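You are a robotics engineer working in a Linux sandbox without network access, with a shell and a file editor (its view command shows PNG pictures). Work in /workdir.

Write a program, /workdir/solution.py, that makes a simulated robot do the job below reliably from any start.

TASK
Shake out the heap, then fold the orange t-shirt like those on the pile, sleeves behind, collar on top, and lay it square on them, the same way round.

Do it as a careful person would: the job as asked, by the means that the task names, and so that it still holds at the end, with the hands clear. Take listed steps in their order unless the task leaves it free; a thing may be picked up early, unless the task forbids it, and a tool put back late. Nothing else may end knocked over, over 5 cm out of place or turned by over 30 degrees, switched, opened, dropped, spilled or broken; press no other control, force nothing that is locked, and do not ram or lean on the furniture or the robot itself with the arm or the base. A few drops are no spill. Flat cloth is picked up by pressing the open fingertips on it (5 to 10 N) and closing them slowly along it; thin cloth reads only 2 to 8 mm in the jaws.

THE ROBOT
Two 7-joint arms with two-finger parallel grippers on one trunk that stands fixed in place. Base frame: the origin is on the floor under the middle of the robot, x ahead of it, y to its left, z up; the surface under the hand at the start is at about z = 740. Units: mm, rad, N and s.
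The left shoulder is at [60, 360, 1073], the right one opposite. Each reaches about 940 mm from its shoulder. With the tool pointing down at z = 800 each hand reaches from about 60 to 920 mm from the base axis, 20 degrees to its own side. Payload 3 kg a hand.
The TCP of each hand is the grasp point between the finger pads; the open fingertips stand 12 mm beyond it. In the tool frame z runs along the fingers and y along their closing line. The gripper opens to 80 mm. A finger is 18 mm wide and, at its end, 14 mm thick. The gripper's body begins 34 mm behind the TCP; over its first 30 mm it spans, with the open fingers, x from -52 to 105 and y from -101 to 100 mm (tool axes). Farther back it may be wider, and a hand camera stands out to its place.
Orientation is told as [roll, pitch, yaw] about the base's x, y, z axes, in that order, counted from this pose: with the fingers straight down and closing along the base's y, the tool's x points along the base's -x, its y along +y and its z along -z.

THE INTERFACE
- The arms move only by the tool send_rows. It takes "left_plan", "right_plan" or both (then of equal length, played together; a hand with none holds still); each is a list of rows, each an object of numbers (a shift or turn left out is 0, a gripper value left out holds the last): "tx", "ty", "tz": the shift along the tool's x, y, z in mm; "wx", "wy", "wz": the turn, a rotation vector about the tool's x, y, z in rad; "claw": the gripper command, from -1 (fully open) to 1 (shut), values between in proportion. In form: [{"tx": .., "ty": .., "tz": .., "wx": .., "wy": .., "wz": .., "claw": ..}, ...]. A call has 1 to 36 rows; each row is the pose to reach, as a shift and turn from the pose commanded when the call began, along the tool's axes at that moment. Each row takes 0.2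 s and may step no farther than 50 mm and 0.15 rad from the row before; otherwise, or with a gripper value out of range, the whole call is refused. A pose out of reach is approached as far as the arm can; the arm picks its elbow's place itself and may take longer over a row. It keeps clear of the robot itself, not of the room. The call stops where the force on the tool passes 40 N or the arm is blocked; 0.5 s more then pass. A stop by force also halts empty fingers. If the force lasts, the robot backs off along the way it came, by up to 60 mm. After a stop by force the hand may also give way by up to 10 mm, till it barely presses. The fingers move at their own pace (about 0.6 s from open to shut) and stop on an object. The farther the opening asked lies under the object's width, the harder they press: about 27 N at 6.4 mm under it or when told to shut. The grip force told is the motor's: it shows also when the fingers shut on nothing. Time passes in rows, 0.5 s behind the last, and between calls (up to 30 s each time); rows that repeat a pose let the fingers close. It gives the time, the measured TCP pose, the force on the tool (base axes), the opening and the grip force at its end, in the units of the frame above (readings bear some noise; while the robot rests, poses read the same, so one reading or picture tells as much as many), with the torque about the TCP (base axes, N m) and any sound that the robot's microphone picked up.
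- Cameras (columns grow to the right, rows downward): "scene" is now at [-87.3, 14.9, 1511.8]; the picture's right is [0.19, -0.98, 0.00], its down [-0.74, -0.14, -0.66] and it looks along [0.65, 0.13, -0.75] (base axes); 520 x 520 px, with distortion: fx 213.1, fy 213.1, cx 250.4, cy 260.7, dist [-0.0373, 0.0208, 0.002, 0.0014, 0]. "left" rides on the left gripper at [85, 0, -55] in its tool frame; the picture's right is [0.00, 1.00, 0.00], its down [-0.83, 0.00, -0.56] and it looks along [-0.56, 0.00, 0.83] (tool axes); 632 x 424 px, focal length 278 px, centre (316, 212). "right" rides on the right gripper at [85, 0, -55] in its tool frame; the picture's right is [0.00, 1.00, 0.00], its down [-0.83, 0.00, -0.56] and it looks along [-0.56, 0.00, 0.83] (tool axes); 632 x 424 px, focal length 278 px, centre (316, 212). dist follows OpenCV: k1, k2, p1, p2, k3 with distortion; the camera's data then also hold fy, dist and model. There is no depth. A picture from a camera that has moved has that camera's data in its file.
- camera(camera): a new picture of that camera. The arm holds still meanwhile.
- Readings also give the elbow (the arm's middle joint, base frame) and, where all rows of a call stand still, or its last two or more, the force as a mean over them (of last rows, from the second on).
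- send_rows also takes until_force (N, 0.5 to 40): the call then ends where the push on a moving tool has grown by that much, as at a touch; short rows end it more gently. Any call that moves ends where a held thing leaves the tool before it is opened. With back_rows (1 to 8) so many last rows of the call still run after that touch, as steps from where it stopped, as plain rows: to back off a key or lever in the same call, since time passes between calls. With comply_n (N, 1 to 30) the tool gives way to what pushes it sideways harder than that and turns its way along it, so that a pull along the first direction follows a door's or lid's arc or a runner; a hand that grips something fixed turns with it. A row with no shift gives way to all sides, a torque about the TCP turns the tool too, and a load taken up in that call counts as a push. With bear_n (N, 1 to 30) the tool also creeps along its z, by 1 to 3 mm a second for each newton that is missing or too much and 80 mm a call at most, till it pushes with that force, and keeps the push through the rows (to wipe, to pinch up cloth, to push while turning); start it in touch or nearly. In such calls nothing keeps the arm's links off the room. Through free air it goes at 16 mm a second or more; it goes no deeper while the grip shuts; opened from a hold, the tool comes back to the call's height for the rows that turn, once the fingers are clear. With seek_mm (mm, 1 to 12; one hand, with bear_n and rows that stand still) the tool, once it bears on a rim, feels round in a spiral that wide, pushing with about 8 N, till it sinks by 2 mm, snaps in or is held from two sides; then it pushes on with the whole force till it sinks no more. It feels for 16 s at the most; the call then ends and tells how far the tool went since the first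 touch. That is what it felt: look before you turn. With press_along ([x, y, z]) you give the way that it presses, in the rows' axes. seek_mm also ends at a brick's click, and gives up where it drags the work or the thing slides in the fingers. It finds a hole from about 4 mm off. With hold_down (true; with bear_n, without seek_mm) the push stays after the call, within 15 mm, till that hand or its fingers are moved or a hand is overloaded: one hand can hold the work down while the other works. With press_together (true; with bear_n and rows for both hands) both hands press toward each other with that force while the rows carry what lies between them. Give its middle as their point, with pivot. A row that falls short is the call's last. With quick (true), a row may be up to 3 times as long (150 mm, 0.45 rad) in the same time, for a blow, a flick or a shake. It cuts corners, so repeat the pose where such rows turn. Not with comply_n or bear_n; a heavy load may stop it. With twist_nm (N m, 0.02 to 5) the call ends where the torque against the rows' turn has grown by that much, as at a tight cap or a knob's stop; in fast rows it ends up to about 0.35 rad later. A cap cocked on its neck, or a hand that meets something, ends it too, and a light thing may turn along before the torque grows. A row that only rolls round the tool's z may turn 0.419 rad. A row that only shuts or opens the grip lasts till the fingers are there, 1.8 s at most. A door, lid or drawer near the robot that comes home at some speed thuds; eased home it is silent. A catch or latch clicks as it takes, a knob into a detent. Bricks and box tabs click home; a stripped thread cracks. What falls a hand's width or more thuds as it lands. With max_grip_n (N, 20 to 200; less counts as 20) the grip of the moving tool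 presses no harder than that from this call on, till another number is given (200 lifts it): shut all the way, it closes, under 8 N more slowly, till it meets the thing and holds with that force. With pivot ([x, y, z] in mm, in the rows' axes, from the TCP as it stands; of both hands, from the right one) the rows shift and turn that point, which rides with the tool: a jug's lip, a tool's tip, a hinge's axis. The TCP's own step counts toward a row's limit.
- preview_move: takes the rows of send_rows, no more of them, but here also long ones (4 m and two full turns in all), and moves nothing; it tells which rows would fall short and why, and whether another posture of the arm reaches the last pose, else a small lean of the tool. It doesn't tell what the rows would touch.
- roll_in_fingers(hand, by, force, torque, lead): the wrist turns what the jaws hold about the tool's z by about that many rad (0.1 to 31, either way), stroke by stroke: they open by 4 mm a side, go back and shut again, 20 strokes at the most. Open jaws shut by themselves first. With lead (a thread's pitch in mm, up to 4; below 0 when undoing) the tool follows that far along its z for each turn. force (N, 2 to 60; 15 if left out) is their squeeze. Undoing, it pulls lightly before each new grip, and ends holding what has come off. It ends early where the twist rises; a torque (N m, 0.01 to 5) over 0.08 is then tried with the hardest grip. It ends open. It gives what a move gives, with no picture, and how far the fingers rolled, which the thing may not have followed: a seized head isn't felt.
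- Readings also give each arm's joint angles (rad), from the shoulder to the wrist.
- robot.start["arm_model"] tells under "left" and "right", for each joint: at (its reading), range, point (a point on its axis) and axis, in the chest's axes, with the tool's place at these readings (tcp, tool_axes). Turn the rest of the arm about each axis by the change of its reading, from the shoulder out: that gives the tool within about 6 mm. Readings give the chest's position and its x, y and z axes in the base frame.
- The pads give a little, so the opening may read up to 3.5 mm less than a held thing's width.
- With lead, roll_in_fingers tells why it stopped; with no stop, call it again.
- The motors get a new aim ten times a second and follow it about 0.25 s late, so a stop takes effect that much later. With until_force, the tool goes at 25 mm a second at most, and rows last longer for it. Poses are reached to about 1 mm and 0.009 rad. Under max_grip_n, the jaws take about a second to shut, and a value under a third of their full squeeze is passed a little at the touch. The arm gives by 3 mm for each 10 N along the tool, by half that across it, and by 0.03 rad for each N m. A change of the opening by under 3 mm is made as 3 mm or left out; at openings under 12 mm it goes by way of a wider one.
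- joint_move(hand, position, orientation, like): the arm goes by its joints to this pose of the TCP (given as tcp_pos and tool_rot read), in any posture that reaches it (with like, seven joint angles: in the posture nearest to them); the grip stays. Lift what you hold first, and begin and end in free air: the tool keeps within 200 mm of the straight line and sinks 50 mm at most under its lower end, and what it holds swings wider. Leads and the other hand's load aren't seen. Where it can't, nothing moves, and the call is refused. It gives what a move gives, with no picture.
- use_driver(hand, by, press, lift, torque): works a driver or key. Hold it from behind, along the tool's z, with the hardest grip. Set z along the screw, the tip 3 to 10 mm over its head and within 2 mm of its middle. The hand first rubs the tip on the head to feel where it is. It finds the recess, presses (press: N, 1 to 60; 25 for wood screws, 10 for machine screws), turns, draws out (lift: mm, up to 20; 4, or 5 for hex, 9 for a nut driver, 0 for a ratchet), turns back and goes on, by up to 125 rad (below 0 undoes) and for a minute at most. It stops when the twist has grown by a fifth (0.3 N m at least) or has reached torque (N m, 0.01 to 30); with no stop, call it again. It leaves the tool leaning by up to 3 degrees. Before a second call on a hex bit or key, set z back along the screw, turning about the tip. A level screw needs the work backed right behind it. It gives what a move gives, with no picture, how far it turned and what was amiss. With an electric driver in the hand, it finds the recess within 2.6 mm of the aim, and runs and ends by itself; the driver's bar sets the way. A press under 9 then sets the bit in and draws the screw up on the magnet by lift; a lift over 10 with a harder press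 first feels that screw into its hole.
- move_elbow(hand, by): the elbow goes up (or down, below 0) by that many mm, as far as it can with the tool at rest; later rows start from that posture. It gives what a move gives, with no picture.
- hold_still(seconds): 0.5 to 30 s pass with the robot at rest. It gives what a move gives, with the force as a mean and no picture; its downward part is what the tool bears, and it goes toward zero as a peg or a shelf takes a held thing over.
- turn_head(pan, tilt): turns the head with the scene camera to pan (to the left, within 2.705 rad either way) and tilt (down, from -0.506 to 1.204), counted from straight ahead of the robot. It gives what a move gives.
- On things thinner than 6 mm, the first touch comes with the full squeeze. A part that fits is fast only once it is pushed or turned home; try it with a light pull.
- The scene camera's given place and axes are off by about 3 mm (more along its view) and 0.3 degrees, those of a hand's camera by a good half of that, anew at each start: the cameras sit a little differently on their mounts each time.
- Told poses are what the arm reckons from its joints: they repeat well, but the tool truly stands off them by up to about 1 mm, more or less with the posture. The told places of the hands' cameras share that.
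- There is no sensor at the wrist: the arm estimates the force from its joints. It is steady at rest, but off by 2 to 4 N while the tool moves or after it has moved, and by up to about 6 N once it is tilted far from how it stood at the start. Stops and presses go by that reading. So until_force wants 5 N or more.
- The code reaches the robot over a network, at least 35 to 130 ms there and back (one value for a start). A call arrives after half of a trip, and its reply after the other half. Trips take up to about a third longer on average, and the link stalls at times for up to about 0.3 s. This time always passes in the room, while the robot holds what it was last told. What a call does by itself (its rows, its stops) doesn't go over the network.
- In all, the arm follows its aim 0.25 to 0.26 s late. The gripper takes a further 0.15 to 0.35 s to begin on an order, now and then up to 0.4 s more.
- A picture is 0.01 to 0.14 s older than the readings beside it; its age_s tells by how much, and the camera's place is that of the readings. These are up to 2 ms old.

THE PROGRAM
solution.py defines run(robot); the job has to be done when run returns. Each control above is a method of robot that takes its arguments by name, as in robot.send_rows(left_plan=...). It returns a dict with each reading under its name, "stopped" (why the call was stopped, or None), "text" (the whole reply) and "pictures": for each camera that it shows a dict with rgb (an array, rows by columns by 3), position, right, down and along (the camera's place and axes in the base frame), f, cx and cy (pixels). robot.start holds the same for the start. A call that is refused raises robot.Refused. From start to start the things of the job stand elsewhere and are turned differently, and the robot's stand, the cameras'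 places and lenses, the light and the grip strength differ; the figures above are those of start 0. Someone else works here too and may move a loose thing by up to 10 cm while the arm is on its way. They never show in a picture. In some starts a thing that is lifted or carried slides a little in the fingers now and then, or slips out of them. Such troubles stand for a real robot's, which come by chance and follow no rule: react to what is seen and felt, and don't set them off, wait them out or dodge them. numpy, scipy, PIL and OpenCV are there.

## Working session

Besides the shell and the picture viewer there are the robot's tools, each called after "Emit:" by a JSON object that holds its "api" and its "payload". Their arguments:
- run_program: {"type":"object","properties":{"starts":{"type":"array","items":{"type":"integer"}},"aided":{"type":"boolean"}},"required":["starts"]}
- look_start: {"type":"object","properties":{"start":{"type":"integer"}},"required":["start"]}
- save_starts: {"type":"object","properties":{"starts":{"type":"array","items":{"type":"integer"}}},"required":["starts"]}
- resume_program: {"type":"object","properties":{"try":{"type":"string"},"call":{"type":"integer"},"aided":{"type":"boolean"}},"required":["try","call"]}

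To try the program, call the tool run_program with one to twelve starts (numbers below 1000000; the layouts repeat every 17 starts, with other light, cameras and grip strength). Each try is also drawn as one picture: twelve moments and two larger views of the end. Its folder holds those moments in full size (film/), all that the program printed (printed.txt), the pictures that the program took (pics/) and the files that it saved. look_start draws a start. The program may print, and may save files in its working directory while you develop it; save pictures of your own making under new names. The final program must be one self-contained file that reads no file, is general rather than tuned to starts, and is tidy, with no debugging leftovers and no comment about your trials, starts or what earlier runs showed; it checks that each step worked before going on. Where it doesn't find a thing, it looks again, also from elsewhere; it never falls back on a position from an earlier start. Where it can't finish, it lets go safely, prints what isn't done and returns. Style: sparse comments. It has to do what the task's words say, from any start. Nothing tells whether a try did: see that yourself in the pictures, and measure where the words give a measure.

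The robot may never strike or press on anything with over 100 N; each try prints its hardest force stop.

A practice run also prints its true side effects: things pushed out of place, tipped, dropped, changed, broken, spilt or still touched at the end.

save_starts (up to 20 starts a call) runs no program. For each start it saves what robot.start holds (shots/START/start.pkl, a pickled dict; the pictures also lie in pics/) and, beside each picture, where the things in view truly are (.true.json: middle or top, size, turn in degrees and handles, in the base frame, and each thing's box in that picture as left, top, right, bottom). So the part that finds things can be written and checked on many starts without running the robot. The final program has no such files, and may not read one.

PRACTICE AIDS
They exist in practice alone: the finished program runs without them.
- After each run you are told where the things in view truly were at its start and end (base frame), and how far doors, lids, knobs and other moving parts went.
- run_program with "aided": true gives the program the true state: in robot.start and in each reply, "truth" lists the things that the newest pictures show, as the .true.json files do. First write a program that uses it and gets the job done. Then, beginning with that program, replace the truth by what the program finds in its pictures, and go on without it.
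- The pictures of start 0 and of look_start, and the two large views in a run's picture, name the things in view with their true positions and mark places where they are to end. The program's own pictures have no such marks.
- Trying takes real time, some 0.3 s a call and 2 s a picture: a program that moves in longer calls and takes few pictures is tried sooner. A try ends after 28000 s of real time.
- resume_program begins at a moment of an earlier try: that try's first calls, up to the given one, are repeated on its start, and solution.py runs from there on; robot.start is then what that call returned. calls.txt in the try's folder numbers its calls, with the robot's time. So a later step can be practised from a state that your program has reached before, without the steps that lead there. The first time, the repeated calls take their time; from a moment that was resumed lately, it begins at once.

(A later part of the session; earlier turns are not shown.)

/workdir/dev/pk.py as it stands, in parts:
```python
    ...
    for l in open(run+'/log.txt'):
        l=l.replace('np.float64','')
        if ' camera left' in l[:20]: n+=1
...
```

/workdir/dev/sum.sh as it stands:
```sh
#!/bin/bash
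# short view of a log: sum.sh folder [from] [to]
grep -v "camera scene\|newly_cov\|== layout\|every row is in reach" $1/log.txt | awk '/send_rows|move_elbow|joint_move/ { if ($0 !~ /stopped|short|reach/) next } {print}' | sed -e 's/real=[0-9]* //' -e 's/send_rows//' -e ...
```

View /workdir/v/pk42.png

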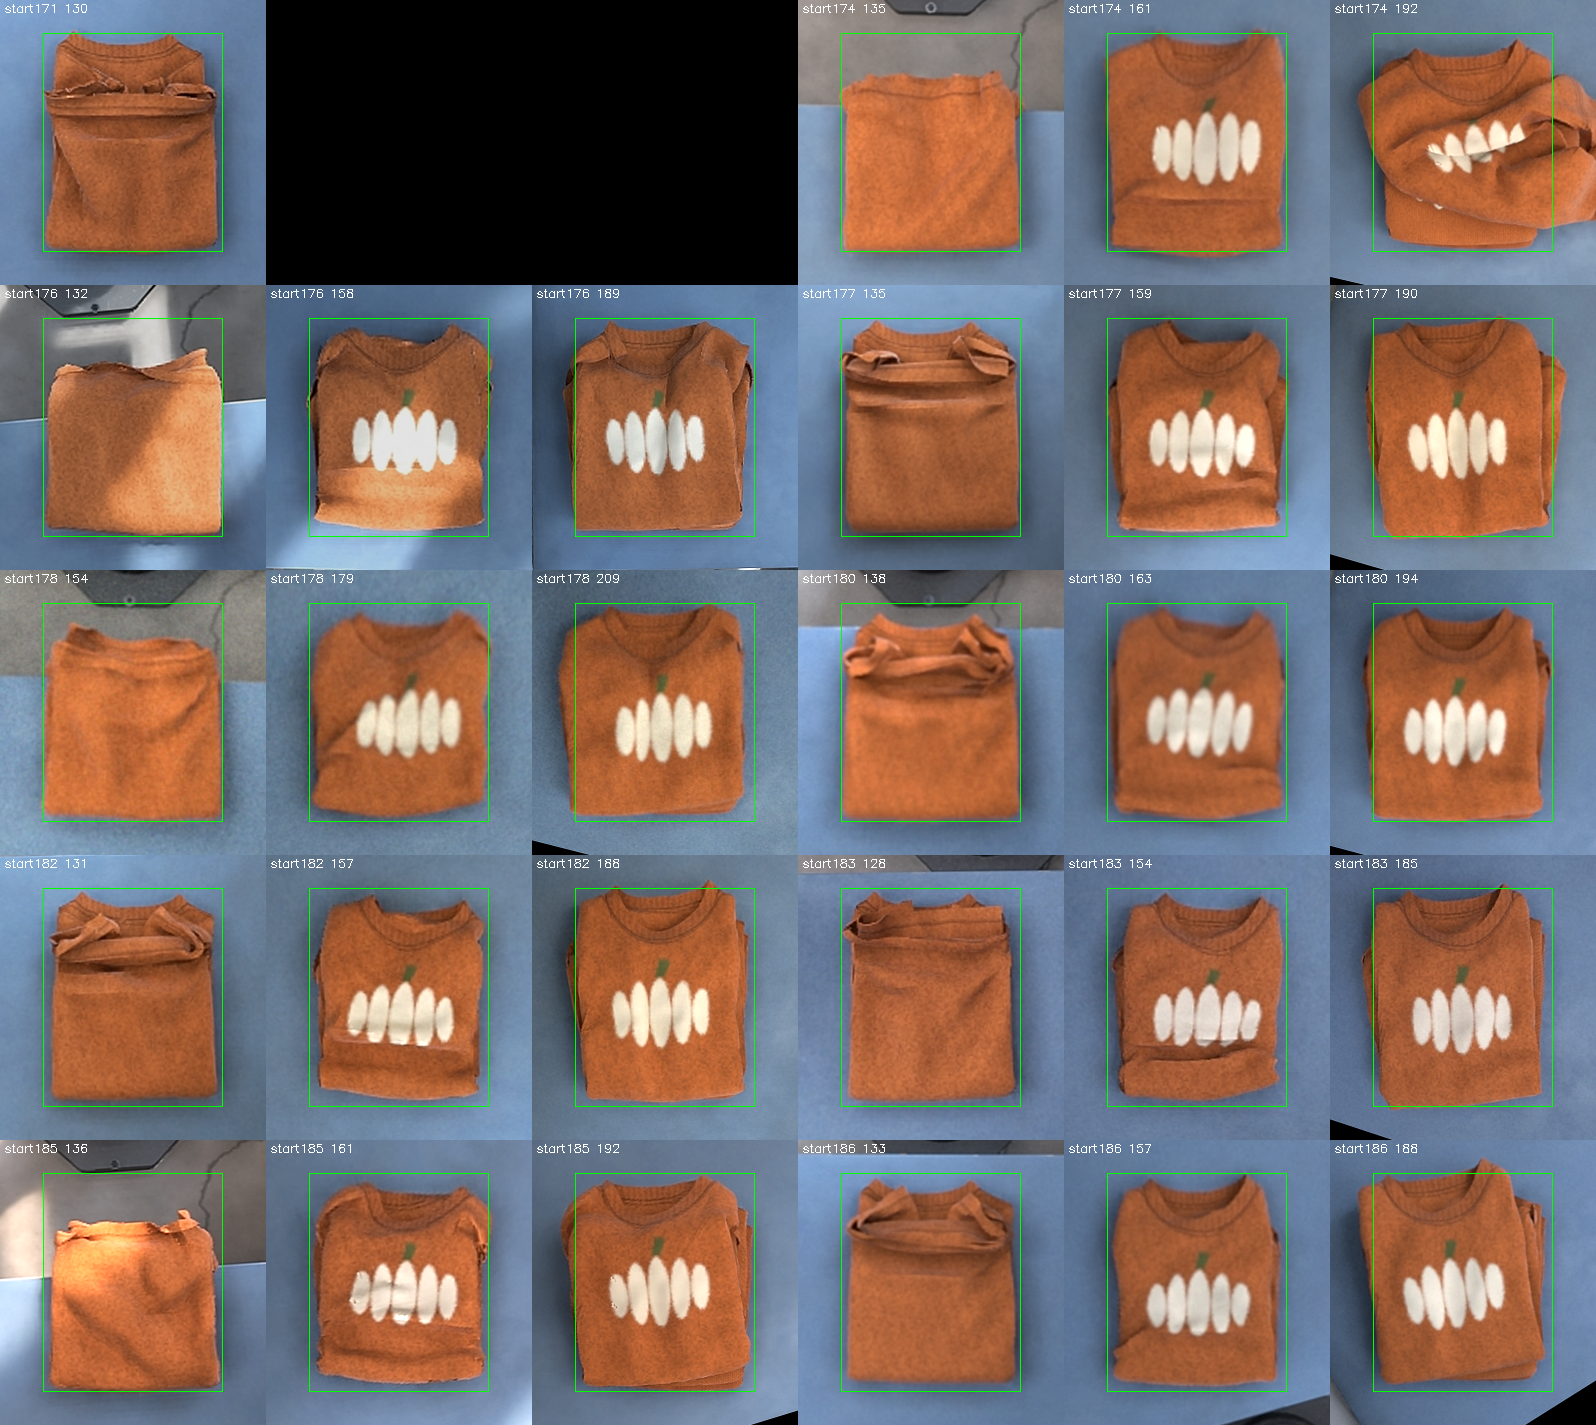

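```bash
cd /workdir; grep -H -B2 "passed its limit" runs/042_*/log.txt | cut -c1-300; echo; for r in 171 174; do echo "=== $r"; sed -n '/>> stack/,$p' runs/042_start$r/log.txt | grep -v "camera scene\|newly\|every row" | sed -e 's/np.float64//g' -e 's/real=[0-9]* //' | cut -c1-230; done
```

```text
runs/042_start176/log.txt-134 send_rows {'until_force': 15} t=244.6 real=1687 l:[653, 191, 765] y0.03 p0.00 w40.1 g0 Fz3 Ey326 q0.2 r:[440, -340, 1080] y0.00 p0.00 w79.7 g0 Fz-2 Ey-352 q0.1 
runs/042_start176/log.txt-135 send_rows {'bear_n': 13} t=245.8 real=1698 l:[654, 191, 762] y0.03 p0.00 w40.1 g0 Fz10 Ey324 q0.2 r:[440, -340, 1080] y0.00 p0.00 w79.7 g0 Fz-2 Ey-352 q0.1 
runs/042_start176/log.txt:136 send_rows {'bear_n': 13, 'max_grip_n': 60} t=246.9 real=1709 l:[653, 186, 761] y0.03 p0.00 w20.4 g1 Fz0 Ey322 q0.2 r:[440, -341, 1080] y0.00 p0.00 w79.7 g0 Fz-2 Ey-352 q0.1 stopped in row 3 (left hand): the force on the tool passed its limit at 40 N (the readings are fr
--
runs/042_start183/log.txt-133 send_rows {'until_force': 15} t=228.6 real=1597 l:[648, 33, 765] y0.06 p-0.00 w39.7 g0 Fz1 Ey265 q0.2 r:[440, -339, 1080] y0.00 p0.00 w79.8 g0 Fz-0 Ey-365 q-0.0 
runs/042_start183/log.txt-134 send_rows {'bear_n': 13} t=229.8 real=1612 l:[649, 31, 762] y0.06 p-0.00 w39.8 g1 Fz13 Ey261 q0.2 r:[440, -339, 1080] y0.00 p0.00 w79.8 g0 Fz-0 Ey-365 q-0.0 
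runs/042_start183/log.txt:135 send_rows {'bear_n': 13, 'max_grip_n': 60} t=230.9 real=1625 l:[649, 27, 761] y0.06 p0.00 w19.8 g2 Fz-0 Ey260 q0.2 r:[440, -339, 1080] y0.00 p0.00 w79.8 g0 Fz-0 Ey-365 q-0.0 stopped in row 3 (left hand): the force on the tool passed its limit at 40 N (the readings are f

=== 171
>> stack
>> turn_face_up
104 send_rows  t=202.6 l:[496, 98, 1180] y-0.01 p0.35 w79.5 g0 Fz2 Ey317 q0.0 r:[440, -340, 1080] y0.00 p0.00 w79.8 g0 Fz-1 Ey-364 q0.0 
105 camera left own [[401, 145, 776], [391, 53, 781], [457, 69, 757], [466, 123, 764]] neck [346, 86, 742] open 0.26 top 790.0
== aligned (([571, 102], (0.009)), 'ends', [-229, 0], {1: [89, 88, 88, 88, 88, 86, 87, 87, 75, 73, 47, 0, 0, 0, 0, 0, 0, 0, 0, 0], -1: [93, 88, 86, 86, 84, 86, 90, 91, 83, 83, 75, 0, 0, 0, 0, 0, 0, 0, 0, 0]})
== folded (([456, 101], (-3.133)), [175, 229])
== choose {'left': ([552, 165], [-1.56, -0.15], 85), 'right': ([553, 39], [1.58, -0.15], 137)}
107 send_rows  t=207.4 l:[552, 165, 850] y-1.56 p-0.15 w39.5 g0 Fz1 Ey299 q0.0 r:[554, 39, 850] y1.58 p-0.14 w39.8 g0 Fz-0 Ey-244 q0.2 
109 send_rows  t=208.8 l:[553, 166, 794] y-1.56 p-0.15 w39.5 g0 Fz0 Ey294 q0.1 r:[553, 38, 794] y1.58 p-0.15 w39.8 g0 Fz-0 Ey-233 q0.2 
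110 send_rows {'until_force': 12} t=210.6 l:[552, 164, 764] y-1.56 p-0.16 w39.8 g0 Fz3 Ey298 q0.1 r:[554, 38, 765] y1.58 p-0.15 w39.8 g0 Fz2 Ey-226 q0.2 
111 send_rows {'bear_n': 10} t=211.7 l:[552, 164, 762] y-1.56 p-0.15 w39.8 g0 Fz8 Ey297 q0.1 r:[554, 39, 761] y1.58 p-0.15 w39.8 g0 Fz6 Ey-225 q0.2 
112 send_rows {'bear_n': 10, 'max_grip_n': 60} t=213.5 l:[536, 162, 762] y-1.57 p-0.15 w8.4 g7 Fz12 Ey296 q0.2 r:[537, 40, 760] y1.58 p-0.15 w7.0 g25 Fz9 Ey-223 q0.2 
113 send_rows {'bear_n': 10} t=214.6 l:[535, 162, 762] y-1.56 p-0.15 w8.4 g6 Fz11 Ey296 q0.2 r:[537, 40, 760] y1.58 p-0.15 w7.0 g26 Fz10 Ey-223 q0.2 
114 send_rows  t=215.8 l:[520, 165, 805] y-1.56 p-0.15 w7.8 g5 Fz-1 Ey305 q0.2 r:[521, 38, 803] y1.58 p-0.15 w7.0 g25 Fz-3 Ey-235 q0.2 
== landing (([470, 169], (-0.3)), [20, -320])
115 send_rows  t=218.3 l:[447, 163, 1003] y-1.55 p-0.15 w7.8 g5 Fz1 Ey346 q0.2 r:[447, 38, 1003] y1.58 p-0.15 w7.0 g26 Fz-1 Ey-294 q0.4 
116 send_rows  t=220.5 l:[585, 198, 1003] y-1.87 p-0.15 w7.8 g5 Fz0 Ey334 q0.1 r:[548, 79, 1003] y1.27 p-0.15 w6.7 g24 Fz-1 Ey-260 q0.3 
117 send_rows  t=223.8 l:[401, 257, 766] y-1.87 p-0.15 w7.8 g5 Fz4 Ey351 q0.4 r:[364, 136, 767] y1.27 p-0.15 w6.7 g25 Fz3 Ey-168 q0.2 
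118 send_rows  t=226.5 l:[402, 257, 765] y-1.87 p-0.15 w35.8 g0 Fz3 Ey351 q0.4 r:[365, 137, 767] y1.27 p-0.15 w35.8 g0 Fz-1 Ey-168 q0.2 
119 send_rows  t=229.8 l:[402, 258, 850] y-1.87 p-0.15 w35.8 g0 Fz-1 Ey523 q1.5 r:[365, 136, 847] y1.27 p-0.15 w35.8 g0 Fz-1 Ey-207 q0.3 
120 move_elbow {'hand': 'left', 'by': 200} t=231.4 l:[402, 257, 850] y-1.87 p-0.15 w35.8 g0 Fz1 Ey405 q1.8 r:[365, 136, 847] y1.27 p-0.15 w35.8 g0 Fz-2 Ey-207 q0.3 
121 send_rows  t=233.1 l:[402, 259, 940] y-1.87 p-0.15 w79.8 g0 Fz-0 Ey499 q2.2 r:[364, 136, 940] y1.27 p-0.15 w79.8 g0 Fz-1 Ey-246 q0.3 
122 move_elbow {'hand': 'left', 'by': 200} t=234.5 l:[402, 258, 940] y-1.87 p-0.15 w79.8 g0 Fz0 Ey416 q2.7 r:[364, 135, 940] y1.27 p-0.15 w79.8 g0 Fz-1 Ey-246 q0.3 
123 send_rows  t=236.3 l:[433, 276, 988] y-1.12 p-0.09 w79.8 g0 Fz-0 Ey449 q2.6 r:[394, -55, 996] y0.76 p-0.10 w79.8 g0 Fz-1 Ey-343 q0.2 
124 send_rows  t=238.9 l:[480, 300, 1060] y-0.00 p-0.00 w79.8 g0 Fz0 Ey463 q2.4 r:[441, -339, 1080] y0.00 p0.00 w79.8 g0 Fz-1 Ey-381 q-0.1 
125 joint_move {'hand': 'left'} t=243.9 l:[479, 301, 1060] y-0.00 p-0.00 w79.8 g0 Fz0 Ey365 q0.0 r:[440, -339, 1080] y0.00 p0.00 w79.8 g0 Fz-1 Ey-381 q-0.1 
126 send_rows  t=245.5 l:[593, 478, 1059] y0.00 p0.35 w79.8 g0 Fz0 Ey379 q-0.2 r:[440, -340, 1080] y0.00 p0.00 w79.8 g0 Fz-1 Ey-381 q-0.1 
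127 camera left own [[529, 207, 746], [509, 107, 742], [463, 133, 767], [494, 193, 755]] neck [556, 95, 744] open 0.27 top 787.0
== motif ([0, 1], 2.832) 1
== measure_pile (([550, 480], -0.309), [187, 227, 780, -37])
128 send_rows  t=247.9 l:[507, 168, 1177] y-0.00 p0.35 w79.8 g0 Fz0 Ey333 q0.1 r:[441, -340, 1079] y0.00 p0.00 w79.8 g0 Fz-0 Ey-381 q-0.1 
129 camera left own [[529, 207, 746], [509, 107, 742], [463, 133, 767], [494, 193, 755]] neck [556, 95, 744] open 0.27 top 787.0
== aligned (([366, 206], (2.789)), 'ends', [-233, 0], {1: [91, 86, 86, 85, 88, 89, 94, 96, 98, 97, 1, 0, 0, 0, 0, 0, 0, 0, 0, 0], -1: [86, 87, 85, 87, 90, 94, 90, 74, 69, 64, 61, 0, 0, 0, 0, 0, 0, 0, 0, 0]})
PRINT setback the folded shirt is not of the pile's size
=== 174
>> stack
>> turn_face_up
108 send_rows  t=210.6 l:[578, 5, 1179] y0.00 p0.35 w80.0 g0 Fz0 Ey261 q0.2 r:[440, -339, 1080] y-0.00 p0.00 w80.0 g0 Fz1 Ey-363 q0.0 
109 camera left own [[462, 35, 723], [465, -28, 741], [511, -74, 758], [493, 52, 752]] neck [480, -9, 682] open 0.23 top 783.0
== aligned (([649, 8], (0.027)), 'ends', [-189, 0], {1: [93, 92, 93, 91, 89, 88, 95, 93, 76, 0, 0, 0, 0, 0, 0, 0, 0, 0, 0, 0], -1: [93, 92, 92, 91, 91, 90, 91, 97, 72, 0, 0, 0, 0, 0, 0, 0, 0, 0, 0, 0]})
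== folded (([535, 5], (-3.114)), [183, 228])
== choose {'left': ([630, 71], [-1.54, -0.15], 70), 'right': ([633, -55], [1.6, -0.15], 113)}
111 send_rows  t=215.4 l:[629, 70, 851] y-1.54 p-0.15 w40.0 g0 Fz-0 Ey304 q0.3 r:[632, -54, 852] y1.60 p-0.15 w40.0 g0 Fz1 Ey-273 q0.2 
113 send_rows  t=216.8 l:[630, 71, 794] y-1.54 p-0.15 w40.0 g0 Fz1 Ey296 q0.3 r:[633, -55, 794] y1.60 p-0.15 w40.0 g0 Fz-0 Ey-264 q0.2 
114 send_rows {'until_force': 12} t=218.6 l:[630, 70, 764] y-1.54 p-0.15 w40.0 g0 Fz1 Ey292 q0.3 r:[634, -55, 764] y1.60 p-0.15 w40.0 g0 Fz1 Ey-261 q0.2 
115 send_rows {'bear_n': 10} t=219.8 l:[631, 69, 761] y-1.54 p-0.15 w40.0 g1 Fz6 Ey291 q0.3 r:[634, -55, 761] y1.60 p-0.15 w40.0 g1 Fz6 Ey-260 q0.2 
116 send_rows {'bear_n': 10, 'max_grip_n': 60} t=221.5 l:[614, 68, 762] y-1.54 p-0.15 w8.3 g13 Fz10 Ey291 q0.3 r:[617, -55, 761] y1.60 p-0.15 w8.3 g19 Fz9 Ey-260 q0.2 
117 send_rows {'bear_n': 10} t=222.7 l:[614, 68, 762] y-1.54 p-0.15 w8.3 g13 Fz10 Ey291 q0.3 r:[617, -55, 761] y1.60 p-0.15 w8.3 g18 Fz9 Ey-260 q0.2 
118 send_rows  t=223.6 l:[596, 71, 803] y-1.54 p-0.15 w8.0 g12 Fz-1 Ey299 q0.3 r:[601, -56, 804] y1.60 p-0.14 w7.7 g16 Fz-0 Ey-268 q0.2 
== landing (([748, -47], (0.15)), [-130, -390])
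119 send_rows  t=225.4 l:[523, 68, 1002] y-1.54 p-0.15 w8.0 g12 Fz-2 Ey317 q0.5 r:[527, -59, 1002] y1.59 p-0.15 w7.7 g16 Fz-1 Ey-311 q0.3 
120 send_rows  t=227.6 l:[839, 29, 1004] y-1.43 p-0.27 w8.0 g12 Fz1 Ey264 q0.3 r:[858, -91, 1004] y1.72 p-0.19 w7.7 g16 Fz-1 Ey-279 q0.2 
121 send_rows  t=230.7 l:[650, 2, 767] y-1.42 p-0.15 w8.0 g12 Fz2 Ey261 q0.3 r:[668, -124, 766] y1.72 p-0.15 w7.7 g16 Fz4 Ey-296 q0.2 
122 send_rows  t=231.9 l:[649, 2, 766] y-1.42 p-0.15 w35.8 g0 Fz-0 Ey261 q0.3 r:[668, -124, 764] y1.72 p-0.15 w35.8 g0 Fz1 Ey-296 q0.2 
123 send_rows  t=233.0 l:[649, 2, 850] y-1.42 p-0.15 w35.8 g0 Fz-1 Ey274 q0.3 r:[668, -124, 848] y1.72 p-0.15 w35.8 g0 Fz1 Ey-305 q0.2 
124 send_rows  t=234.2 l:[650, 3, 940] y-1.41 p-0.15 w80.0 g0 Fz0 Ey286 q0.4 r:[667, -124, 940] y1.72 p-0.15 w80.0 g0 Fz0 Ey-313 q0.2 
125 move_elbow {'hand': 'left', 'by': 200} t=235.1 l:[650, 3, 940] y-1.42 p-0.15 w80.0 g0 Fz0 Ey286 q0.4 r:[667, -124, 941] y1.72 p-0.15 w80.0 g0 Fz0 Ey-314 q0.2 
126 send_rows  t=237.6 l:[578, 130, 990] y-0.81 p-0.09 w80.0 g0 Fz-1 Ey322 q0.3 r:[571, -216, 1000] y0.98 p-0.09 w80.0 g0 Fz1 Ey-338 q0.1 
127 send_rows  t=239.9 l:[480, 300, 1061] y0.00 p0.01 w80.0 g0 Fz-1 Ey346 q0.2 r:[440, -340, 1079] y0.00 p-0.00 w80.0 g0 Fz1 Ey-353 q0.1 
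128 joint_move {'hand': 'left'} t=240.9 l:[480, 300, 1060] y0.00 p0.01 w80.0 g0 Fz-1 Ey362 q0.0 r:[440, -340, 1079] y0.00 p-0.00 w80.0 g0 Fz1 Ey-353 q0.1 
129 send_rows  t=243.8 l:[777, 362, 1070] y0.00 p0.20 w80.0 g0 Fz-0 Ey358 q-0.0 r:[439, -340, 1081] y0.00 p-0.00 w80.0 g0 Fz2 Ey-353 q0.1 
130 camera left own [[805, 11, 744], [803, -76, 743], [798, -116, 755], [792, 3, 747]] neck [866, -42, 742] open 0.29 top 781.0
== motif ([0, -1], -2.912) 1
== measure_pile (([783, 362], 0.23), [185, 227, 788, -35])
131 send_rows  t=247.1 l:[617, -39, 1206] y-0.00 p0.00 w80.0 g0 Fz-2 Ey242 q0.1 r:[440, -340, 1079] y-0.01 p-0.00 w80.0 g0 Fz2 Ey-353 q0.1 
132 camera left own [[805, 11, 744], [803, -76, 743], [798, -116, 755], [792, 3, 747]] neck [866, -42, 742] open 0.29 top 781.0
== aligned (([641, -64], (3.305)), 'ends', [-231, 0], {1: [90, 88, 91, 90, 93, 95, 94, 94, 92, 91, 86, 0, 0, 0, 0, 0, 0, 0, 0, 0], -1: [91, 89, 90, 91, 91, 94, 95, 94, 95, 96, 62, 0, 0, 0, 0, 0, 0, 0, 0, 0]})
== folded (([755, -46], (0.163)), [183, 231])
== motif ([-7, -12], -2.899) 2
== print_on (([747, -58], -2.899), 1393)
>> draw
== choose {'left': ([738, 34], [0.16, 0.0], 62)}
134 send_rows  t=250.2 l:[738, 36, 850] y0.16 p0.00 w40.0 g0 Fz-1 Ey264 q0.1 r:[440, -340, 1079] y-0.01 p-0.00 w80.0 g0 Fz1 Ey-353 q0.1 
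136 send_rows  t=251.6 l:[738, 34, 796] y0.16 p0.00 w40.0 g0 Fz1 Ey260 q0.1 r:[440, -340, 1079] y-0.01 p-0.00 w80.0 g0 Fz1 Ey-353 q0.1 
137 send_rows {'until_force': 15} t=253.3 l:[738, 34, 767] y0.16 p0.00 w40.0 g0 Fz1 Ey257 q0.1 r:[440, -340, 1079] y-0.01 p-0.00 w80.0 g0 Fz1 Ey-353 q0.1 
138 send_rows {'bear_n': 13} t=254.5 l:[738, 33, 763] y0.17 p0.00 w40.3 g1 Fz11 Ey255 q0.1 r:[439, -340, 1080] y-0.01 p-0.00 w80.0 g0 Fz1 Ey-353 q0.1 
139 send_rows {'bear_n': 13, 'max_grip_n': 60} t=256.2 l:[742, 13, 760] y0.17 p-0.00 w5.8 g7 Fz8 Ey246 q0.1 r:[440, -340, 1080] y-0.01 p-0.00 w80.0 g0 Fz1 Ey-353 q0.1 
140 send_rows {'bear_n': 13} t=257.4 l:[743, 12, 760] y0.17 p-0.01 w5.8 g6 Fz12 Ey245 q0.1 r:[439, -340, 1080] y-0.01 p-0.00 w80.0 g0 Fz1 Ey-353 q0.1 
141 send_rows  t=258.9 l:[737, 26, 822] y0.16 p0.01 w3.8 g44 Fz-1 Ey258 q0.1 r:[440, -340, 1079] y-0.01 p-0.00 w80.0 g0 Fz0 Ey-353 q0.1 
142 send_rows  t=265.0 l:[769, 412, 856] y0.23 p0.00 w3.8 g44 Fz-1 Ey306 q-0.3 r:[440, -340, 1079] y-0.01 p-0.00 w80.0 g0 Fz1 Ey-353 q0.1 
143 send_rows  t=266.3 l:[769, 412, 856] y0.23 p-0.00 w44.8 g0 Fz-1 Ey306 q-0.3 r:[440, -340, 1079] y-0.01 p-0.00 w80.0 g0 Fz0 Ey-353 q0.1 
144 send_rows  t=268.2 l:[786, 332, 958] y0.22 p-0.00 w44.8 g0 Fz0 Ey334 q-0.1 r:[440, -340, 1079] y-0.01 p-0.00 w80.0 g0 Fz-0 Ey-353 q0.1 
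>> press
145 send_rows  t=272.0 l:[749, 294, 823] y1.75 p0.00 w80.0 g0 Fz-0 Ey280 q-0.3 r:[439, -340, 1080] y-0.01 p-0.00 w80.0 g0 Fz0 Ey-353 q0.1 
146 send_rows {'bear_n': 15} t=274.0 l:[750, 294, 799] y1.75 p0.01 w79.7 g0 Fz12 Ey279 q-0.3 r:[439, -340, 1080] y-0.01 p-0.00 w80.0 g0 Fz0 Ey-353 q0.1 
147 send_rows  t=275.5 l:[735, 352, 816] y1.75 p-0.00 w80.0 g0 Fz0 Ey300 q-0.4 r:[440, -340, 1080] y-0.01 p-0.00 w80.0 g0 Fz0 Ey-353 q0.1 
148 send_rows {'bear_n': 15} t=277.5 l:[736, 351, 799] y1.75 p-0.00 w79.4 g0 Fz14 Ey299 q-0.3 r:[439, -341, 1080] y-0.01 p-0.00 w80.0 g0 Fz0 Ey-353 q0.1 
149 send_rows  t=279.2 l:[723, 408, 813] y1.75 p-0.01 w80.0 g0 Fz-0 Ey321 q-0.4 r:[440, -340, 1079] y-0.01 p-0.00 w80.0 g0 Fz0 Ey-353 q0.1 
150 send_rows {'bear_n': 15} t=281.2 l:[724, 408, 799] y1.75 p-0.00 w79.4 g0 Fz15 Ey320 q-0.4 r:[440, -340, 1080] y-0.01 p-0.00 w80.0 g0 Fz0 Ey-353 q0.1 
151 send_rows  t=282.7 l:[802, 427, 812] y1.75 p-0.00 w80.0 g0 Fz-1 Ey343 q-0.3 r:[440, -340, 1080] y-0.01 p-0.00 w80.0 g0 Fz0 Ey-353 q0.1 
152 send_rows {'bear_n': 15} t=284.7 l:[803, 427, 798] y1.75 p0.00 w80.0 g0 Fz16 Ey344 q-0.3 r:[440, -340, 1080] y-0.01 p-0.00 w80.0 g0 Fz1 Ey-353 q0.1 
153 send_rows  t=287.0 l:[815, 370, 813] y1.75 p0.00 w80.0 g0 Fz-1 Ey322 q-0.3 r:[440, -340, 1080] y-0.01 p-0.00 w80.0 g0 Fz-0 Ey-353 q0.1 
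154 send_rows {'bear_n': 15} t=288.9 l:[817, 369, 800] y1.75 p0.00 w80.0 g0 Fz14 Ey324 q-0.3 r:[440, -341, 1080] y-0.01 p-0.00 w80.0 g0 Fz-1 Ey-353 q0.1 
155 send_rows  t=290.7 l:[829, 314, 812] y1.75 p0.00 w80.0 g0 Fz-0 Ey305 q-0.3 r:[440, -340, 1080] y-0.01 p-0.00 w80.0 g0 Fz0 Ey-353 q0.1 
156 send_rows {'bear_n': 15} t=292.6 l:[830, 314, 800] y1.75 p0.01 w80.0 g1 Fz14 Ey308 q-0.3 r:[440, -340, 1080] y-0.01 p-0.00 w80.0 g0 Fz1 Ey-353 q0.1 
157 send_rows  t=294.0 l:[827, 313, 957] y1.75 p0.00 w80.0 g0 Fz-1 Ey309 q-0.3 r:[440, -340, 1080] y-0.01 p-0.00 w80.0 g0 Fz0 Ey-353 q0.1 
158 send_rows  t=297.4 l:[776, 362, 1070] y-0.00 p0.20 w80.0 g0 Fz-0 Ey355 q-0.1 r:[440, -340, 1080] y0.00 p0.01 w80.0 g0 Fz1 Ey-353 q0.1 
159 camera left own [[873, 259, 762], [836, 162, 745], [835, 161, 762], [824, 359, 783]] neck [876, 375, 783] open 0.34 top 823.0
== motif None 0
PRINT setback the front of the folded shirt does not show
```

```bash
cd /workdir; for r in 172 184 178; do echo "=== $r"; W=300 dev/sum.sh runs/042_start$r | grep -v "motif\|preview" | head -70; done
```

```text
=== 172
>> survey
2 camera left own [[595,75,741],[666,91,741],[733,-4,741],[610,159,741]] neck [759,75,745] open 0.2 top 851.0
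4 camera left own [[595,75,741],[666,91,741],[733,-4,741],[610,159,741]] neck [759,75,745] open 0.2 top 851.0
6 camera left own [[595,75,741],[666,91,741],[733,-4,741],[610,159,741]] neck [759,75,745] open 0.2 top 851.0
8 camera left own [[595,75,741],[666,91,741],[733,-4,741],[610,159,741]] neck [759,75,745] open 0.2 top 851.0
10 camera left own [[595,75,741],[666,91,741],[733,-4,741],[610,159,741]] neck [759,75,745] open 0.2 top 851.0
== measure_pile (([714,285],0.008),[187,226,782,-36])
>> shake_out
12 camera left own [[595,75,741],[666,91,741],[733,-4,741],[610,159,741]] neck [759,75,745] open 0.2 top 851.0
14 camera left own [[595,75,741],[666,91,741],[733,-4,741],[610,159,741]] neck [759,75,745] open 0.2 top 851.0
== hems (0,[])
>> spread_by_tips
== choose {'left': ([607,158],[-1.67,0.0],20),'right': ([735,5],[2.27,0.0],104)}
25  {'quick': True} t=46.6 l:[561,200,1239] y-1.87 p0.00 w0.0 g13 Fz0 Ey339 q0.2 r:[559,-210,1239] y1.57 p0.01 w6.6 g4 Fz-0 Ey-344 q0.1 stopped in row 3 (left hand): the held thing left the tool
PRINT trying again: no cloth in the left hand
>> let_go
>> trail
35 camera left own [[587,185,742],[694,89,748],[586,-191,750],[554,135,748]] neck [538,49,763] open 0.3 top 797.0
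== hems (0,[])
>> spread_by_tips
== choose {'left': ([629,158],[-1.68,0.0],16),'right': ([590,-181],[1.46,0.0],49)}
55 camera left own [[518,232,742],[602,94,755],[495,-213,764],[716,165,750]] neck [679,-86,742] open 0.54 top 782.0
== hems (0,[])
>> spread_by_tips
== choose {'left': ([709,164],[-1.56,0.0],14),'right': ([636,-117],[1.31,0.0],124)}
67  {'until_force': 5} t=140.0 l:[574,158,1255] y-1.30 p-0.01 w4.3 g21 Fz1 Ey330 q0.3 r:[573,-169,1255] y1.57 p-0.01 w3.9 g20 Fz-0 Ey-333 q0.2 stopped in row 9 (right hand): the force on the tool changed by as much as was asked
77 camera left own [[797,176,742],[701,-74,741],[605,-196,756],[513,157,756]] neck [527,-104,749] open 0.7 top 778.0
== hems (8,[([661,-184],(-1.257)),([657,-185],(-1.292)),([653,-187],(-1.326))])
>> spread_by_hem
== choose {'left': ([517,-187],[0.24,-0.42],28),'right': ([771,-125],[2.58,0.0],121)}
101 camera left own [[547,-166,742],[720,-174,741],[720,45,756],[476,79,751]] neck [719,171,742] open 0.76 top 771.0
== hems (1,[([632,162],(1.815))])
>> spread_by_tips
== choose {'left': ([650,157],[-1.43,0.0],16),'right': ([699,-203],[1.71,0.0],80)}
120 camera left own [[730,-112,742],[568,-195,744],[740,25,756],[653,171,756]] neck [563,191,749] open 0.58 top 772.0
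== hems (3,[([664,-146],(-1.117)),([660,-148],(-1.152)),([659,-148],(-1.187))])
>> spread_by_hem
== choose {'left': ([757,-66],[-2.9,0.3],114),'right': ([534,-192],[0.51,0.0],55)}
141 camera left own [[822,77,742],[818,-102,743],[501,-158,743],[453,59,748]] neck [428,31,780] open 0.69 top 785.0
== hems (8,[([817,-2],(-0.035)),([817,0],(0.0)),([817,-4],(-0.07))])
== aligned (([817,-1],(-0.01)),'ends',[-403,0],{1: [147,147,147,147,145,142,138,136,132,130,125,121,117,113,109,102,106,108,78,15],-1: [165,153,147,141,135,132,128,128,130,127,143,153,161,167,176,162,120,104,56,21]})
== lies_ready False
>> spread_by_tips
== choose {'left': ([712,119],[-2.21,0.0],20),'right': ([514,-149],[0.93,0.0],77)}
162 camera left own [[601,221,756],[692,74,748],[513,-187,753],[738,170,750]] neck [660,-65,742] open 0.56 top 781.0
== hems (0,[])
>> spread_by_tips
== choose {'left': ([561,244],[-0.29,0.0],20),'right': ([634,-95],[1.78,0.0],147)}
182 camera left own [[573,192,744],[648,26,756],[620,-176,748],[723,-12,753]] neck [533,-177,760] open 0.42 top 784.0
== hems (0,[])
>> spread_by_tips
== choose {'left': ([521,201],[-1.35,0.0],20),'right': ([607,-176],[1.79,0.0],23)}
PRINT dev: time is up
=== 184
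>> survey
2 camera left own [[558,226,741],[630,213,741],[656,100,741],[604,297,741]] neck [710,163,745] open 0.21 top 851.0
4 camera left own [[558,226,741],[630,213,741],[656,100,741],[604,297,741]] neck [710,163,745] open 0.21 top 851.0
6 camera left own [[558,226,741],[630,213,741],[656,100,741],[604,297,741]] neck [710,163,745] open 0.21 top 851.0
8 camera left own [[558,226,741],[630,213,741],[656,100,741],[604,297,741]] neck [710,163,745] open 0.21 top 851.0
10 camera left own [[558,226,741],[630,213,741],[656,100,741],[604,297,741]] neck [710,163,745] open 0.21 top 851.0
== measure_pile (([669,507],0.022),[189,228,781,-37])
>> shake_out
12 camera left own [[558,226,741],[630,213,741],[656,100,741],[604,297,741]] neck [710,163,745] open 0.21 top 851.0
== hems (0,[])
>> spread_by_tips
== choose {'left': ([600,292],[-1.27,0.0],51),'right': ([659,103],[1.87,0.0],147)}
31 camera left own [[709,265,748],[706,-53,742],[456,-119,749],[461,282,756]] neck [563,95,746] open 0.63 top 776.0
== hems (10,[([715,104],(0.0)),([715,101],(-0.035)),([716,106],(0.035))])
== aligned (([715,104],(0.005)),'ends',[-278,0],{1: [159,153,157,161,161,163,164,164,164,164,174,190,202,150,0,0,0,0,0,0],-1: [161,161,159,159,159,159,159,158,158,162,182,228,236,-64,0,0,0,0,0,0]})
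== lies_ready False
>> spread_by_hem
== choose {'left': ([689,239],[-1.59,0.0],62),'right': ([685,-35],[1.56,0.0],147)}
49 camera left own [[840,176,748],[820,-140,742],[543,-173,746],[495,140,756]] neck [426,21,743] open 0.87 top 775.0
== hems (7,[([838,14],(-0.035)),([837,16],(0.0)),([839,18],(0.035))])
== aligned (([839,16],(0.007)),'ends',[-424,0],{1: [161,161,161,161,159,159,160,160,158,158,156,156,162,166,169,169,173,161,129,87],-1: [163,161,161,159,159,159,158,158,158,158,158,160,182,210,209,203,195,171,141,99]})
== lies_ready False
>> spread_by_tips
== choose {'left': ([441,65],[-0.2,0.0],147),'right': ([813,-13],[2.94,0.3],114)}
68 camera left own [[625,-107,742],[525,-164,742],[687,135,749],[648,244,745]] neck [478,285,742] open 0.55 top 766.0
== hems (0,[])
>> spread_by_tips
== choose {'left': ([630,222],[-1.87,0.0],76),'right': ([518,-145],[1.81,0.0],35)}
87 camera left own [[659,21,747],[477,-167,742],[769,-16,749],[446,298,756]] neck [671,222,742] open 0.66 top 773.0
== hems (0,[])
>> spread_by_tips
== choose {'left': ([621,239],[-1.08,0.0],62),'right': ([756,-14],[2.06,0.0],110)}
97  {'until_force': 5} t=212.1 l:[526,247,1252] y-1.57 p-0.00 w3.0 g42 Fz0 Ey343 q0.2 r:[524,-77,1252] y1.57 p0.00 w3.7 g39 Fz-0 Ey-321 q0.3 stopped in row 9 (right hand): the force on the tool changed by as much as was asked
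106 camera left own [[715,190,742],[743,-98,742],[472,-63,756],[575,234,741]] neck [478,193,750] open 0.71 top 781.0
== hems (8,[([781,68],(-0.07)),([781,66],(-0.105)),([782,71],(-0.035))])
== aligned (([784,19],(-0.455)),'ends',[-408,2],{1: [64,97,132,164,175,170,164,163,160,155,148,146,146,148,140,123,113,99,87,73],-1: [128,130,136,139,141,144,148,150,154,157,203,235,230,193,158,121,73,23,-7,-38]})
== lies_ready False
>> spread_by_hem
== choose {'left': ([757,201],[-1.67,0.0],100),'right': ([731,-77],[1.48,0.0],102)}
132 camera left own [[732,230,742],[773,-79,745],[454,-80,745],[563,260,741]] neck [423,175,742] open 0.83 top 775.0
== hems (6,[([792,93],(-0.035)),([792,96],(0.0)),([793,90],(-0.07))])
== aligned (([794,75],(-0.227)),'ends',[-392,0],{1: [118,164,164,162,161,160,160,160,159,159,180,181,179,173,166,158,151,124,88,0],-1: [155,155,156,156,157,158,158,158,158,159,205,215,228,241,234,199,149,94,55,0]})
== lies_ready False
>> spread_by_tips
== choose {'left': ([584,283],[-1.9,0.0],51),'right': ([465,-70],[1.25,0.0],46)}
151 camera left own [[729,297,742],[770,-13,744],[459,-127,744],[464,250,753]] neck [542,113,742] open 0.72 top 785.0
== hems (11,[([753,143],(0.105)),([752,146],(0.14)),([753,140],(0.07))])
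== aligned (([753,142],(0.095)),'ends',[-318,0],{1: [156,158,162,162,164,163,163,163,163,164,163,165,189,195,191,-91,0,0,0,0],-1: [160,160,160,161,162,162,162,162,164,164,165,166,212,227,249,256,0,0,0,0]})
== lies_ready False
>> spread_by_hem
== choose {'left': ([713,274],[-1.45,0.0],51),'right': ([745,4],[1.69,0.0],140)}
172 camera left own [[779,248,742],[783,-55,744],[426,-71,742],[475,243,741]] neck [376,92,731] open 0.9 top 762.0
== hems (7,[([783,85],(0.0)),([785,83],(-0.035)),([785,88],(0.035))])
== aligned (([785,85],(0.001)),'ends',[-422,0],{1: [160,158,158,158,158,158,158,158,160,160,162,172,200,198,200,194,190,180,150,102],-1: [160,158,158,158,158,158,160,160,160,162,162,164,174,182,190,198,202,198,136,94]})
== lies_ready True
== aligned (([785,85],(0.001)),'ends',[-422,0],{1: [160,158,158,158,158,158,158,158,160,160,162,172,200,198,200,194,190,180,150,102],-1: [160,158,158,158,158,158,160,160,160,162,162,164,174,182,190,198,202,198,136,94]})
>> fold_sides
== aligned (([785,85],(0.001)),'ends',[-422,0],{1: [160,158,158,158,158,158,158,158,160,160,162,172,200,198,200,194,190,180,150,102],-1: [160,158,158,158,158,158,160,160,160,162,162,164,174,182,190,198,202,198,136,94]})
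== choose {'left': ([758,235],[0.0,-0.15],76),'right': ([460,252],[0.0,-0.15],95)}
188 camera left own [[790,132,758],[783,-54,745],[426,-71,742],[475,146,754]] neck [377,93,729] open 0.7 top 775.0
== aligned (([793,85],(-0.008)),'ends',[-428,0],{1: [91,91,91,93,93,93,93,92,92,90,90,88,86,83,83,83,83,83,81,82],-1: [161,159,157,157,157,159,160,160,160,162,162,162,174,183,189,197,203,205,157,108]})
== aligned (([793,85],(-0.008)),'ends',[-428,0],{1: [91,91,91,93,93,93,93,92,92,90,90,88,86,83,83,83,83,83,81,82],-1: [161,159,157,157,157,159,160,160,160,162,162,162,174,183,189,197,203,205,157,108]})
== choose {'right': ([765,-65],[-0.01,-0.15],115),'left': ([467,-81],[-0.01,-0.3],47)}
PRINT dev: time is up
=== 178
>> survey
2 camera left own [[547,92,741],[610,128,741],[703,57,741],[537,176,741]] neck [704,141,745] open 0.2 top 851.0
4 camera left own [[547,92,741],[610,128,741],[703,57,741],[537,176,741]] neck [704,141,745] open 0.2 top 851.0
6 camera left own [[547,92,741],[610,128,741],[703,57,741],[537,176,741]] neck [704,141,745] open 0.2 top 851.0
8 camera left own [[547,92,741],[610,128,741],[703,57,741],[537,176,741]] neck [704,141,745] open 0.2 top 851.0
10 camera left own [[547,92,741],[610,128,741],[703,57,741],[537,176,741]] neck [704,141,745] open 0.2 top 851.0
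== measure_pile (([731,333],0.262),[184,225,782,-36])
>> shake_out
12 camera left own [[547,92,741],[610,128,741],[703,57,741],[537,176,741]] neck [704,141,745] open 0.2 top 851.0
== hems (0,[])
>> spread_by_tips
== choose {'left': ([537,176],[-0.59,0.0],25),'right': ([701,66],[2.56,0.0],73)}
32 camera left own [[764,188,742],[755,-129,745],[511,-196,750],[498,211,761]] neck [615,24,746] open 0.64 top 777.0
== hems (11,[([763,35],(0.0)),([763,33],(-0.035)),([765,38],(0.035))])
== aligned (([765,35],(-0.001)),'ends',[-280,0],{1: [156,158,160,162,164,164,162,162,162,164,176,190,200,157,0,0,0,0,0,0],-1: [160,160,160,160,160,160,160,158,158,164,182,234,234,-59,0,0,0,0,0,0]})
== lies_ready False
>> spread_by_hem
== choose {'left': ([739,171],[-1.59,0.0],20),'right': ([733,-103],[1.55,0.0],132)}
54 camera left own [[786,162,742],[788,-151,741],[472,-202,744],[477,227,745]] neck [425,-7,700] open 0.88 top 764.0
== hems (7,[([801,8],(0.0)),([800,10],(0.035)),([802,6],(-0.035))])
== aligned (([801,10],(0.024)),'ends',[-390,0],{1: [161,158,157,157,157,158,158,159,159,160,160,207,215,224,234,235,195,172,-32,0],-1: [163,158,156,157,157,158,160,159,159,160,160,167,183,196,210,221,219,186,104,0]})
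== lies_ready True
== aligned (([801,10],(0.024)),'ends',[-390,0],{1: [161,158,157,157,157,158,158,159,159,160,160,207,215,224,234,235,195,172,-32,0],-1: [163,158,156,157,157,158,160,159,159,160,160,167,183,196,210,221,219,186,104,0]})
>> fold_sides
== aligned (([801,9],(0.02)),'ends',[-390,0],{1: [162,158,157,157,158,158,159,159,159,160,160,206,215,223,234,234,196,173,-33,0],-1: [162,158,155,157,156,158,160,159,159,160,160,170,185,197,210,222,220,183,105,0]})
== choose {'left': ([771,161],[0.02,0.0],20),'right': ([473,190],[0.02,-0.15],121)}
70 camera left own [[799,59,761],[790,-150,741],[472,-202,744],[484,52,760]] neck [425,-6,699] open 0.7 top 782.0
== aligned (([803,11],(0.027)),'ends',[-392,0],{1: [92,97,100,102,103,103,104,104,103,103,104,102,101,101,102,103,105,103,-28,0],-1: [162,159,157,156,158,159,159,160,160,161,160,166,181,195,208,220,219,189,114,0]})
== aligned (([803,12],(0.029)),'ends',[-392,0],{1: [92,97,99,102,103,103,104,104,103,103,104,103,101,102,102,103,106,104,-27,0],-1: [162,159,157,156,158,159,159,160,159,161,160,165,181,194,208,219,221,188,114,0]})
== choose {'right': ([780,-143],[0.03,-0.15],98),'left': ([483,-177],[-0.24,-0.3],22)}
PRINT trying again: no cloth in the left hand
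>> let_go
87 camera left own [[800,59,761],[793,-131,741],[475,-199,743],[484,52,760]] neck [425,-6,699] open 0.69 top 781.0
== aligned (([803,11],(0.027)),'ends',[-393,0],{1: [93,97,100,102,103,103,104,104,103,103,102,102,101,102,102,103,105,104,-32,0],-1: [146,151,154,154,153,155,154,156,155,157,156,166,181,193,206,215,205,175,112,0]})
== choose {'right': ([780,-125],[0.03,0.0],116),'left': ([483,-175],[-0.24,-0.42],28)}
104 camera left own [[800,60,761],[795,-46,767],[492,-46,760],[484,52,760]] neck [423,-8,701] open 0.49 top 781.0
== aligned (([807,12],(0.029)),'ends',[-391,0],{1: [92,97,99,102,102,103,103,104,103,103,104,102,101,101,102,103,105,104,-34,0],-1: [90,90,89,91,90,89,89,90,90,89,89,86,85,85,84,84,83,84,82,0]})
>> fold_in_half
== aligned (([797,13],(0.007)),'ends',[-372,0],{1: [86,88,93,95,95,95,95,93,93,94,92,90,90,90,90,90,93,87,0,0],-1: [92,92,92,91,91,91,93,93,93,93,92,92,90,90,92,92,90,93,0,0]})
== choose {'left': ([779,77],[-1.56,-0.3],46),'right': ([780,-55],[1.58,-0.3],73)}
>> stack
>> turn_face_up
126 camera left own [[415,65,710],[402,-54,713],[490,-45,752],[481,50,755]] neck [426,-9,701] open 0.25 top 783.0
== aligned (([593,15],(0.024)),'ends',[-202,0],{1: [94,93,93,92,92,93,91,90,76,-53,0,0,0,0,0,0,0,0,0,0],-1: [94,93,93,92,94,91,89,92,86,67,0,0,0,0,0,0,0,0,0,0]})
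== folded (([481,13],(-3.118)),[186,225])
== choose {'left': ([573,78],[-1.55,-0.15],51),'right': ([576,-48],[1.59,-0.15],116)}
== landing (([750,-45],(0.15)),[-80,-370])
146 camera left own [[793,17,742],[829,-114,749],[770,-104,758],[736,-17,760]] neck [842,-47,742] open 0.26 top 782.0
== measure_pile (([732,333],0.263),[184,225,782,-36])
148 camera left own [[793,17,742],[829,-114,749],[770,-104,758],[736,-17,760]] neck [842,-47,742] open 0.26 top 782.0
== aligned (([633,-64],(3.278)),'ends',[-211,0],{1: [89,91,93,91,90,91,94,95,95,83,0,0,0,0,0,0,0,0,0,0],-1: [93,89,89,91,93,93,92,90,85,64,0,0,0,0,0,0,0,0,0,0]})
== folded (([738,-49],(0.136)),[183,211])
== print_on (([725,-61],-2.933),1283)
>> draw
== choose {'left': ([733,32],[0.14,0.0],62)}
>> press
175 camera left own [[780,428,783],[838,291,792],[776,289,797],[727,376,790]] neck [838,359,783] open 0.28 top 814.0
== print_on (([717,327],-2.758),1203)
== on_pile ('offset,overhang',[2,11],'pile',[[733,329,771],[735,327,750]],'true',[[[71,79,783],[92,-69,792],[31,-54,797],[7,42,790],[109,-3,783],[-5,6,794],814.0]])
PRINT done
```

```bash
cd /workdir; cat dev/lays.py dev/tv.py dev/folds.sh; nproc; grep -h -A2 "bear_n': 13, 'max" runs/04[12]_*/log.txt | grep -v "^--" | awk '{for(i=1;i<=NF;i++) if ($i ~ /^w[0-9]/){printf "%s %s ", $i, $(i+1); break}} NR%3==0{print ""}'
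```

```text
# pictures after each lay by the hem, with what came next
import sys,glob,re
for run in sys.argv[1:]:
    fs=sorted(glob.glob(run+'/pics/*left.png'))[1:]; n=0; state=None; ready=None
    for l in open(run+'/log.txt'):
        if ' camera left' in l[:20]: n+=1
        if 'lies_ready' in l: ready=l.split()[-1]
        if l.startswith('>>'):
            name=l.split()[1]
            if state=='spread_by_hem' and name not in('let_go','fetch'): print(fs[n-1],name,ready)
            state=name; ready=None
import sys, json, numpy as np, cv2
sys.path.insert(0,'/workdir/dev')
from base import project
def load(f):
    p=json.load(open(f[:-4]+'.json'))
    p={k:(np.array(v,float) if isinstance(v,list) else v) for k,v in p.items()}
    p['rgb']=cv2.imread(f)[:,:,::-1].copy(); return p
def top(f,z=743,x0=300,x1=1000,y0=-300,y1=500,s=1.0,grid=True):
    p=load(f)
    X,Y=np.meshgrid(np.arange(x1,x0,-1/s),np.arange(y1,y0,-1/s),indexing='ij')
    uv=project(p,np.stack([X,Y,np.full_like(X,z)],-1)).astype(np.float32)
    im=cv2.remap(p['rgb'],uv[...,0],uv[...,1],cv2.INTER_CUBIC)
    im=np.ascontiguousarray(np.clip(im*(140/np.percentile(p['rgb'],75)),0,255).astype(np.uint8))
    if grid:
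        for x in range(int(np.ceil(x0/100))*100,int(x1),100):
            for y in range(int(np.ceil(y0/100))*100,int(y1),100):
                cv2.drawMarker(im,(int((y1-y)*s),int((x1-x)*s)),(255,255,0),cv2.MARKER_CROSS,5)
            cv2.putText(im,str(x),(2,int((x1-x)*s)),0,0.35,(255,255,0))
        for y in range(int(np.ceil(y0/100))*100,int(y1),100): cv2.putText(im,str(y),(int((y1-y)*s),im.shape[0]-3),0,0.35,(255,255,0))
    cv2.putText(im,'/'.join(f.split('/')[-3:]).replace('pics/',''),(30,12),0,0.4,(255,255,255))
    return im
def sheet(ims,cols,out):
    h=max(i.shape[0] for i in ims); w=max(i.shape[1] for i in ims)
    W=np.zeros((((len(ims)+cols-1)//cols)*h,cols*w,3),np.uint8)
    for k,i in enumerate(ims): W[(k//cols)*h:(k//cols)*h+i.shape[0],(k%cols)*w:(k%cols)*w+i.shape[1]]=i
    cv2.imwrite(out,W[:,:,::-1])
if __name__=='__main__':
    out,cols,s,box=sys.argv[1],int(sys.argv[2]),float(sys.argv[3]),[float(v) for v in sys.argv[4].split(',')]
    sheet([top(f,box[4] if len(box)>4 else 743,*box[:4],s=s) for f in sys.argv[5:]],cols,out)
#!/bin/bash
for r in "$@"; do echo "# $r"; awk '/>> fold_sides/{f=1} />> (stack|shake_out)/{f=0} f&&/== choose|== aligned|fall short|PRINT|>> fold/' $r/log.txt | sed 's/np.float64//g; s/, /,/g' | awk '/choose|PRINT|>>/{if(l)print l; if(n)print "  " n " previews failed"; n=0; print; l=""; next} /fall short/{n++; next} {l=$0} END{print l}' | cut -c1-250 | head -${N:-12}; done
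2
w7.6 g17 w7.6 g17 w7.2 g16 
w7.4 g18 w7.4 g19 w6.6 g17 
w6.7 g29 w6.5 g28 w6.3 g27 
w6.7 g11 w6.7 g11 w6.2 g9 
w7.2 g21 w7.2 g21 w6.6 g18 
w6.7 g29 w6.7 g28 w6.7 g29 
w5.8 g7 w5.8 g6 w3.8 g44 
w20.4 g1 w7.7 g26 w7.0 g22 
w7.0 g13 w7.0 g12 w5.1 g23 
w8.0 g29 w8.0 g28 w7.7 g28 
w8.2 g34 w8.2 g34 w7.9 g33 
w8.7 g14 w9.1 g15 w8.0 g12 
w19.8 g2 w8.2 g34 w7.2 g30 
w9.4 g27 w9.4 g27 w8.7 g26 
w8.4 g8 w8.4 g8 w8.0 g7 
```

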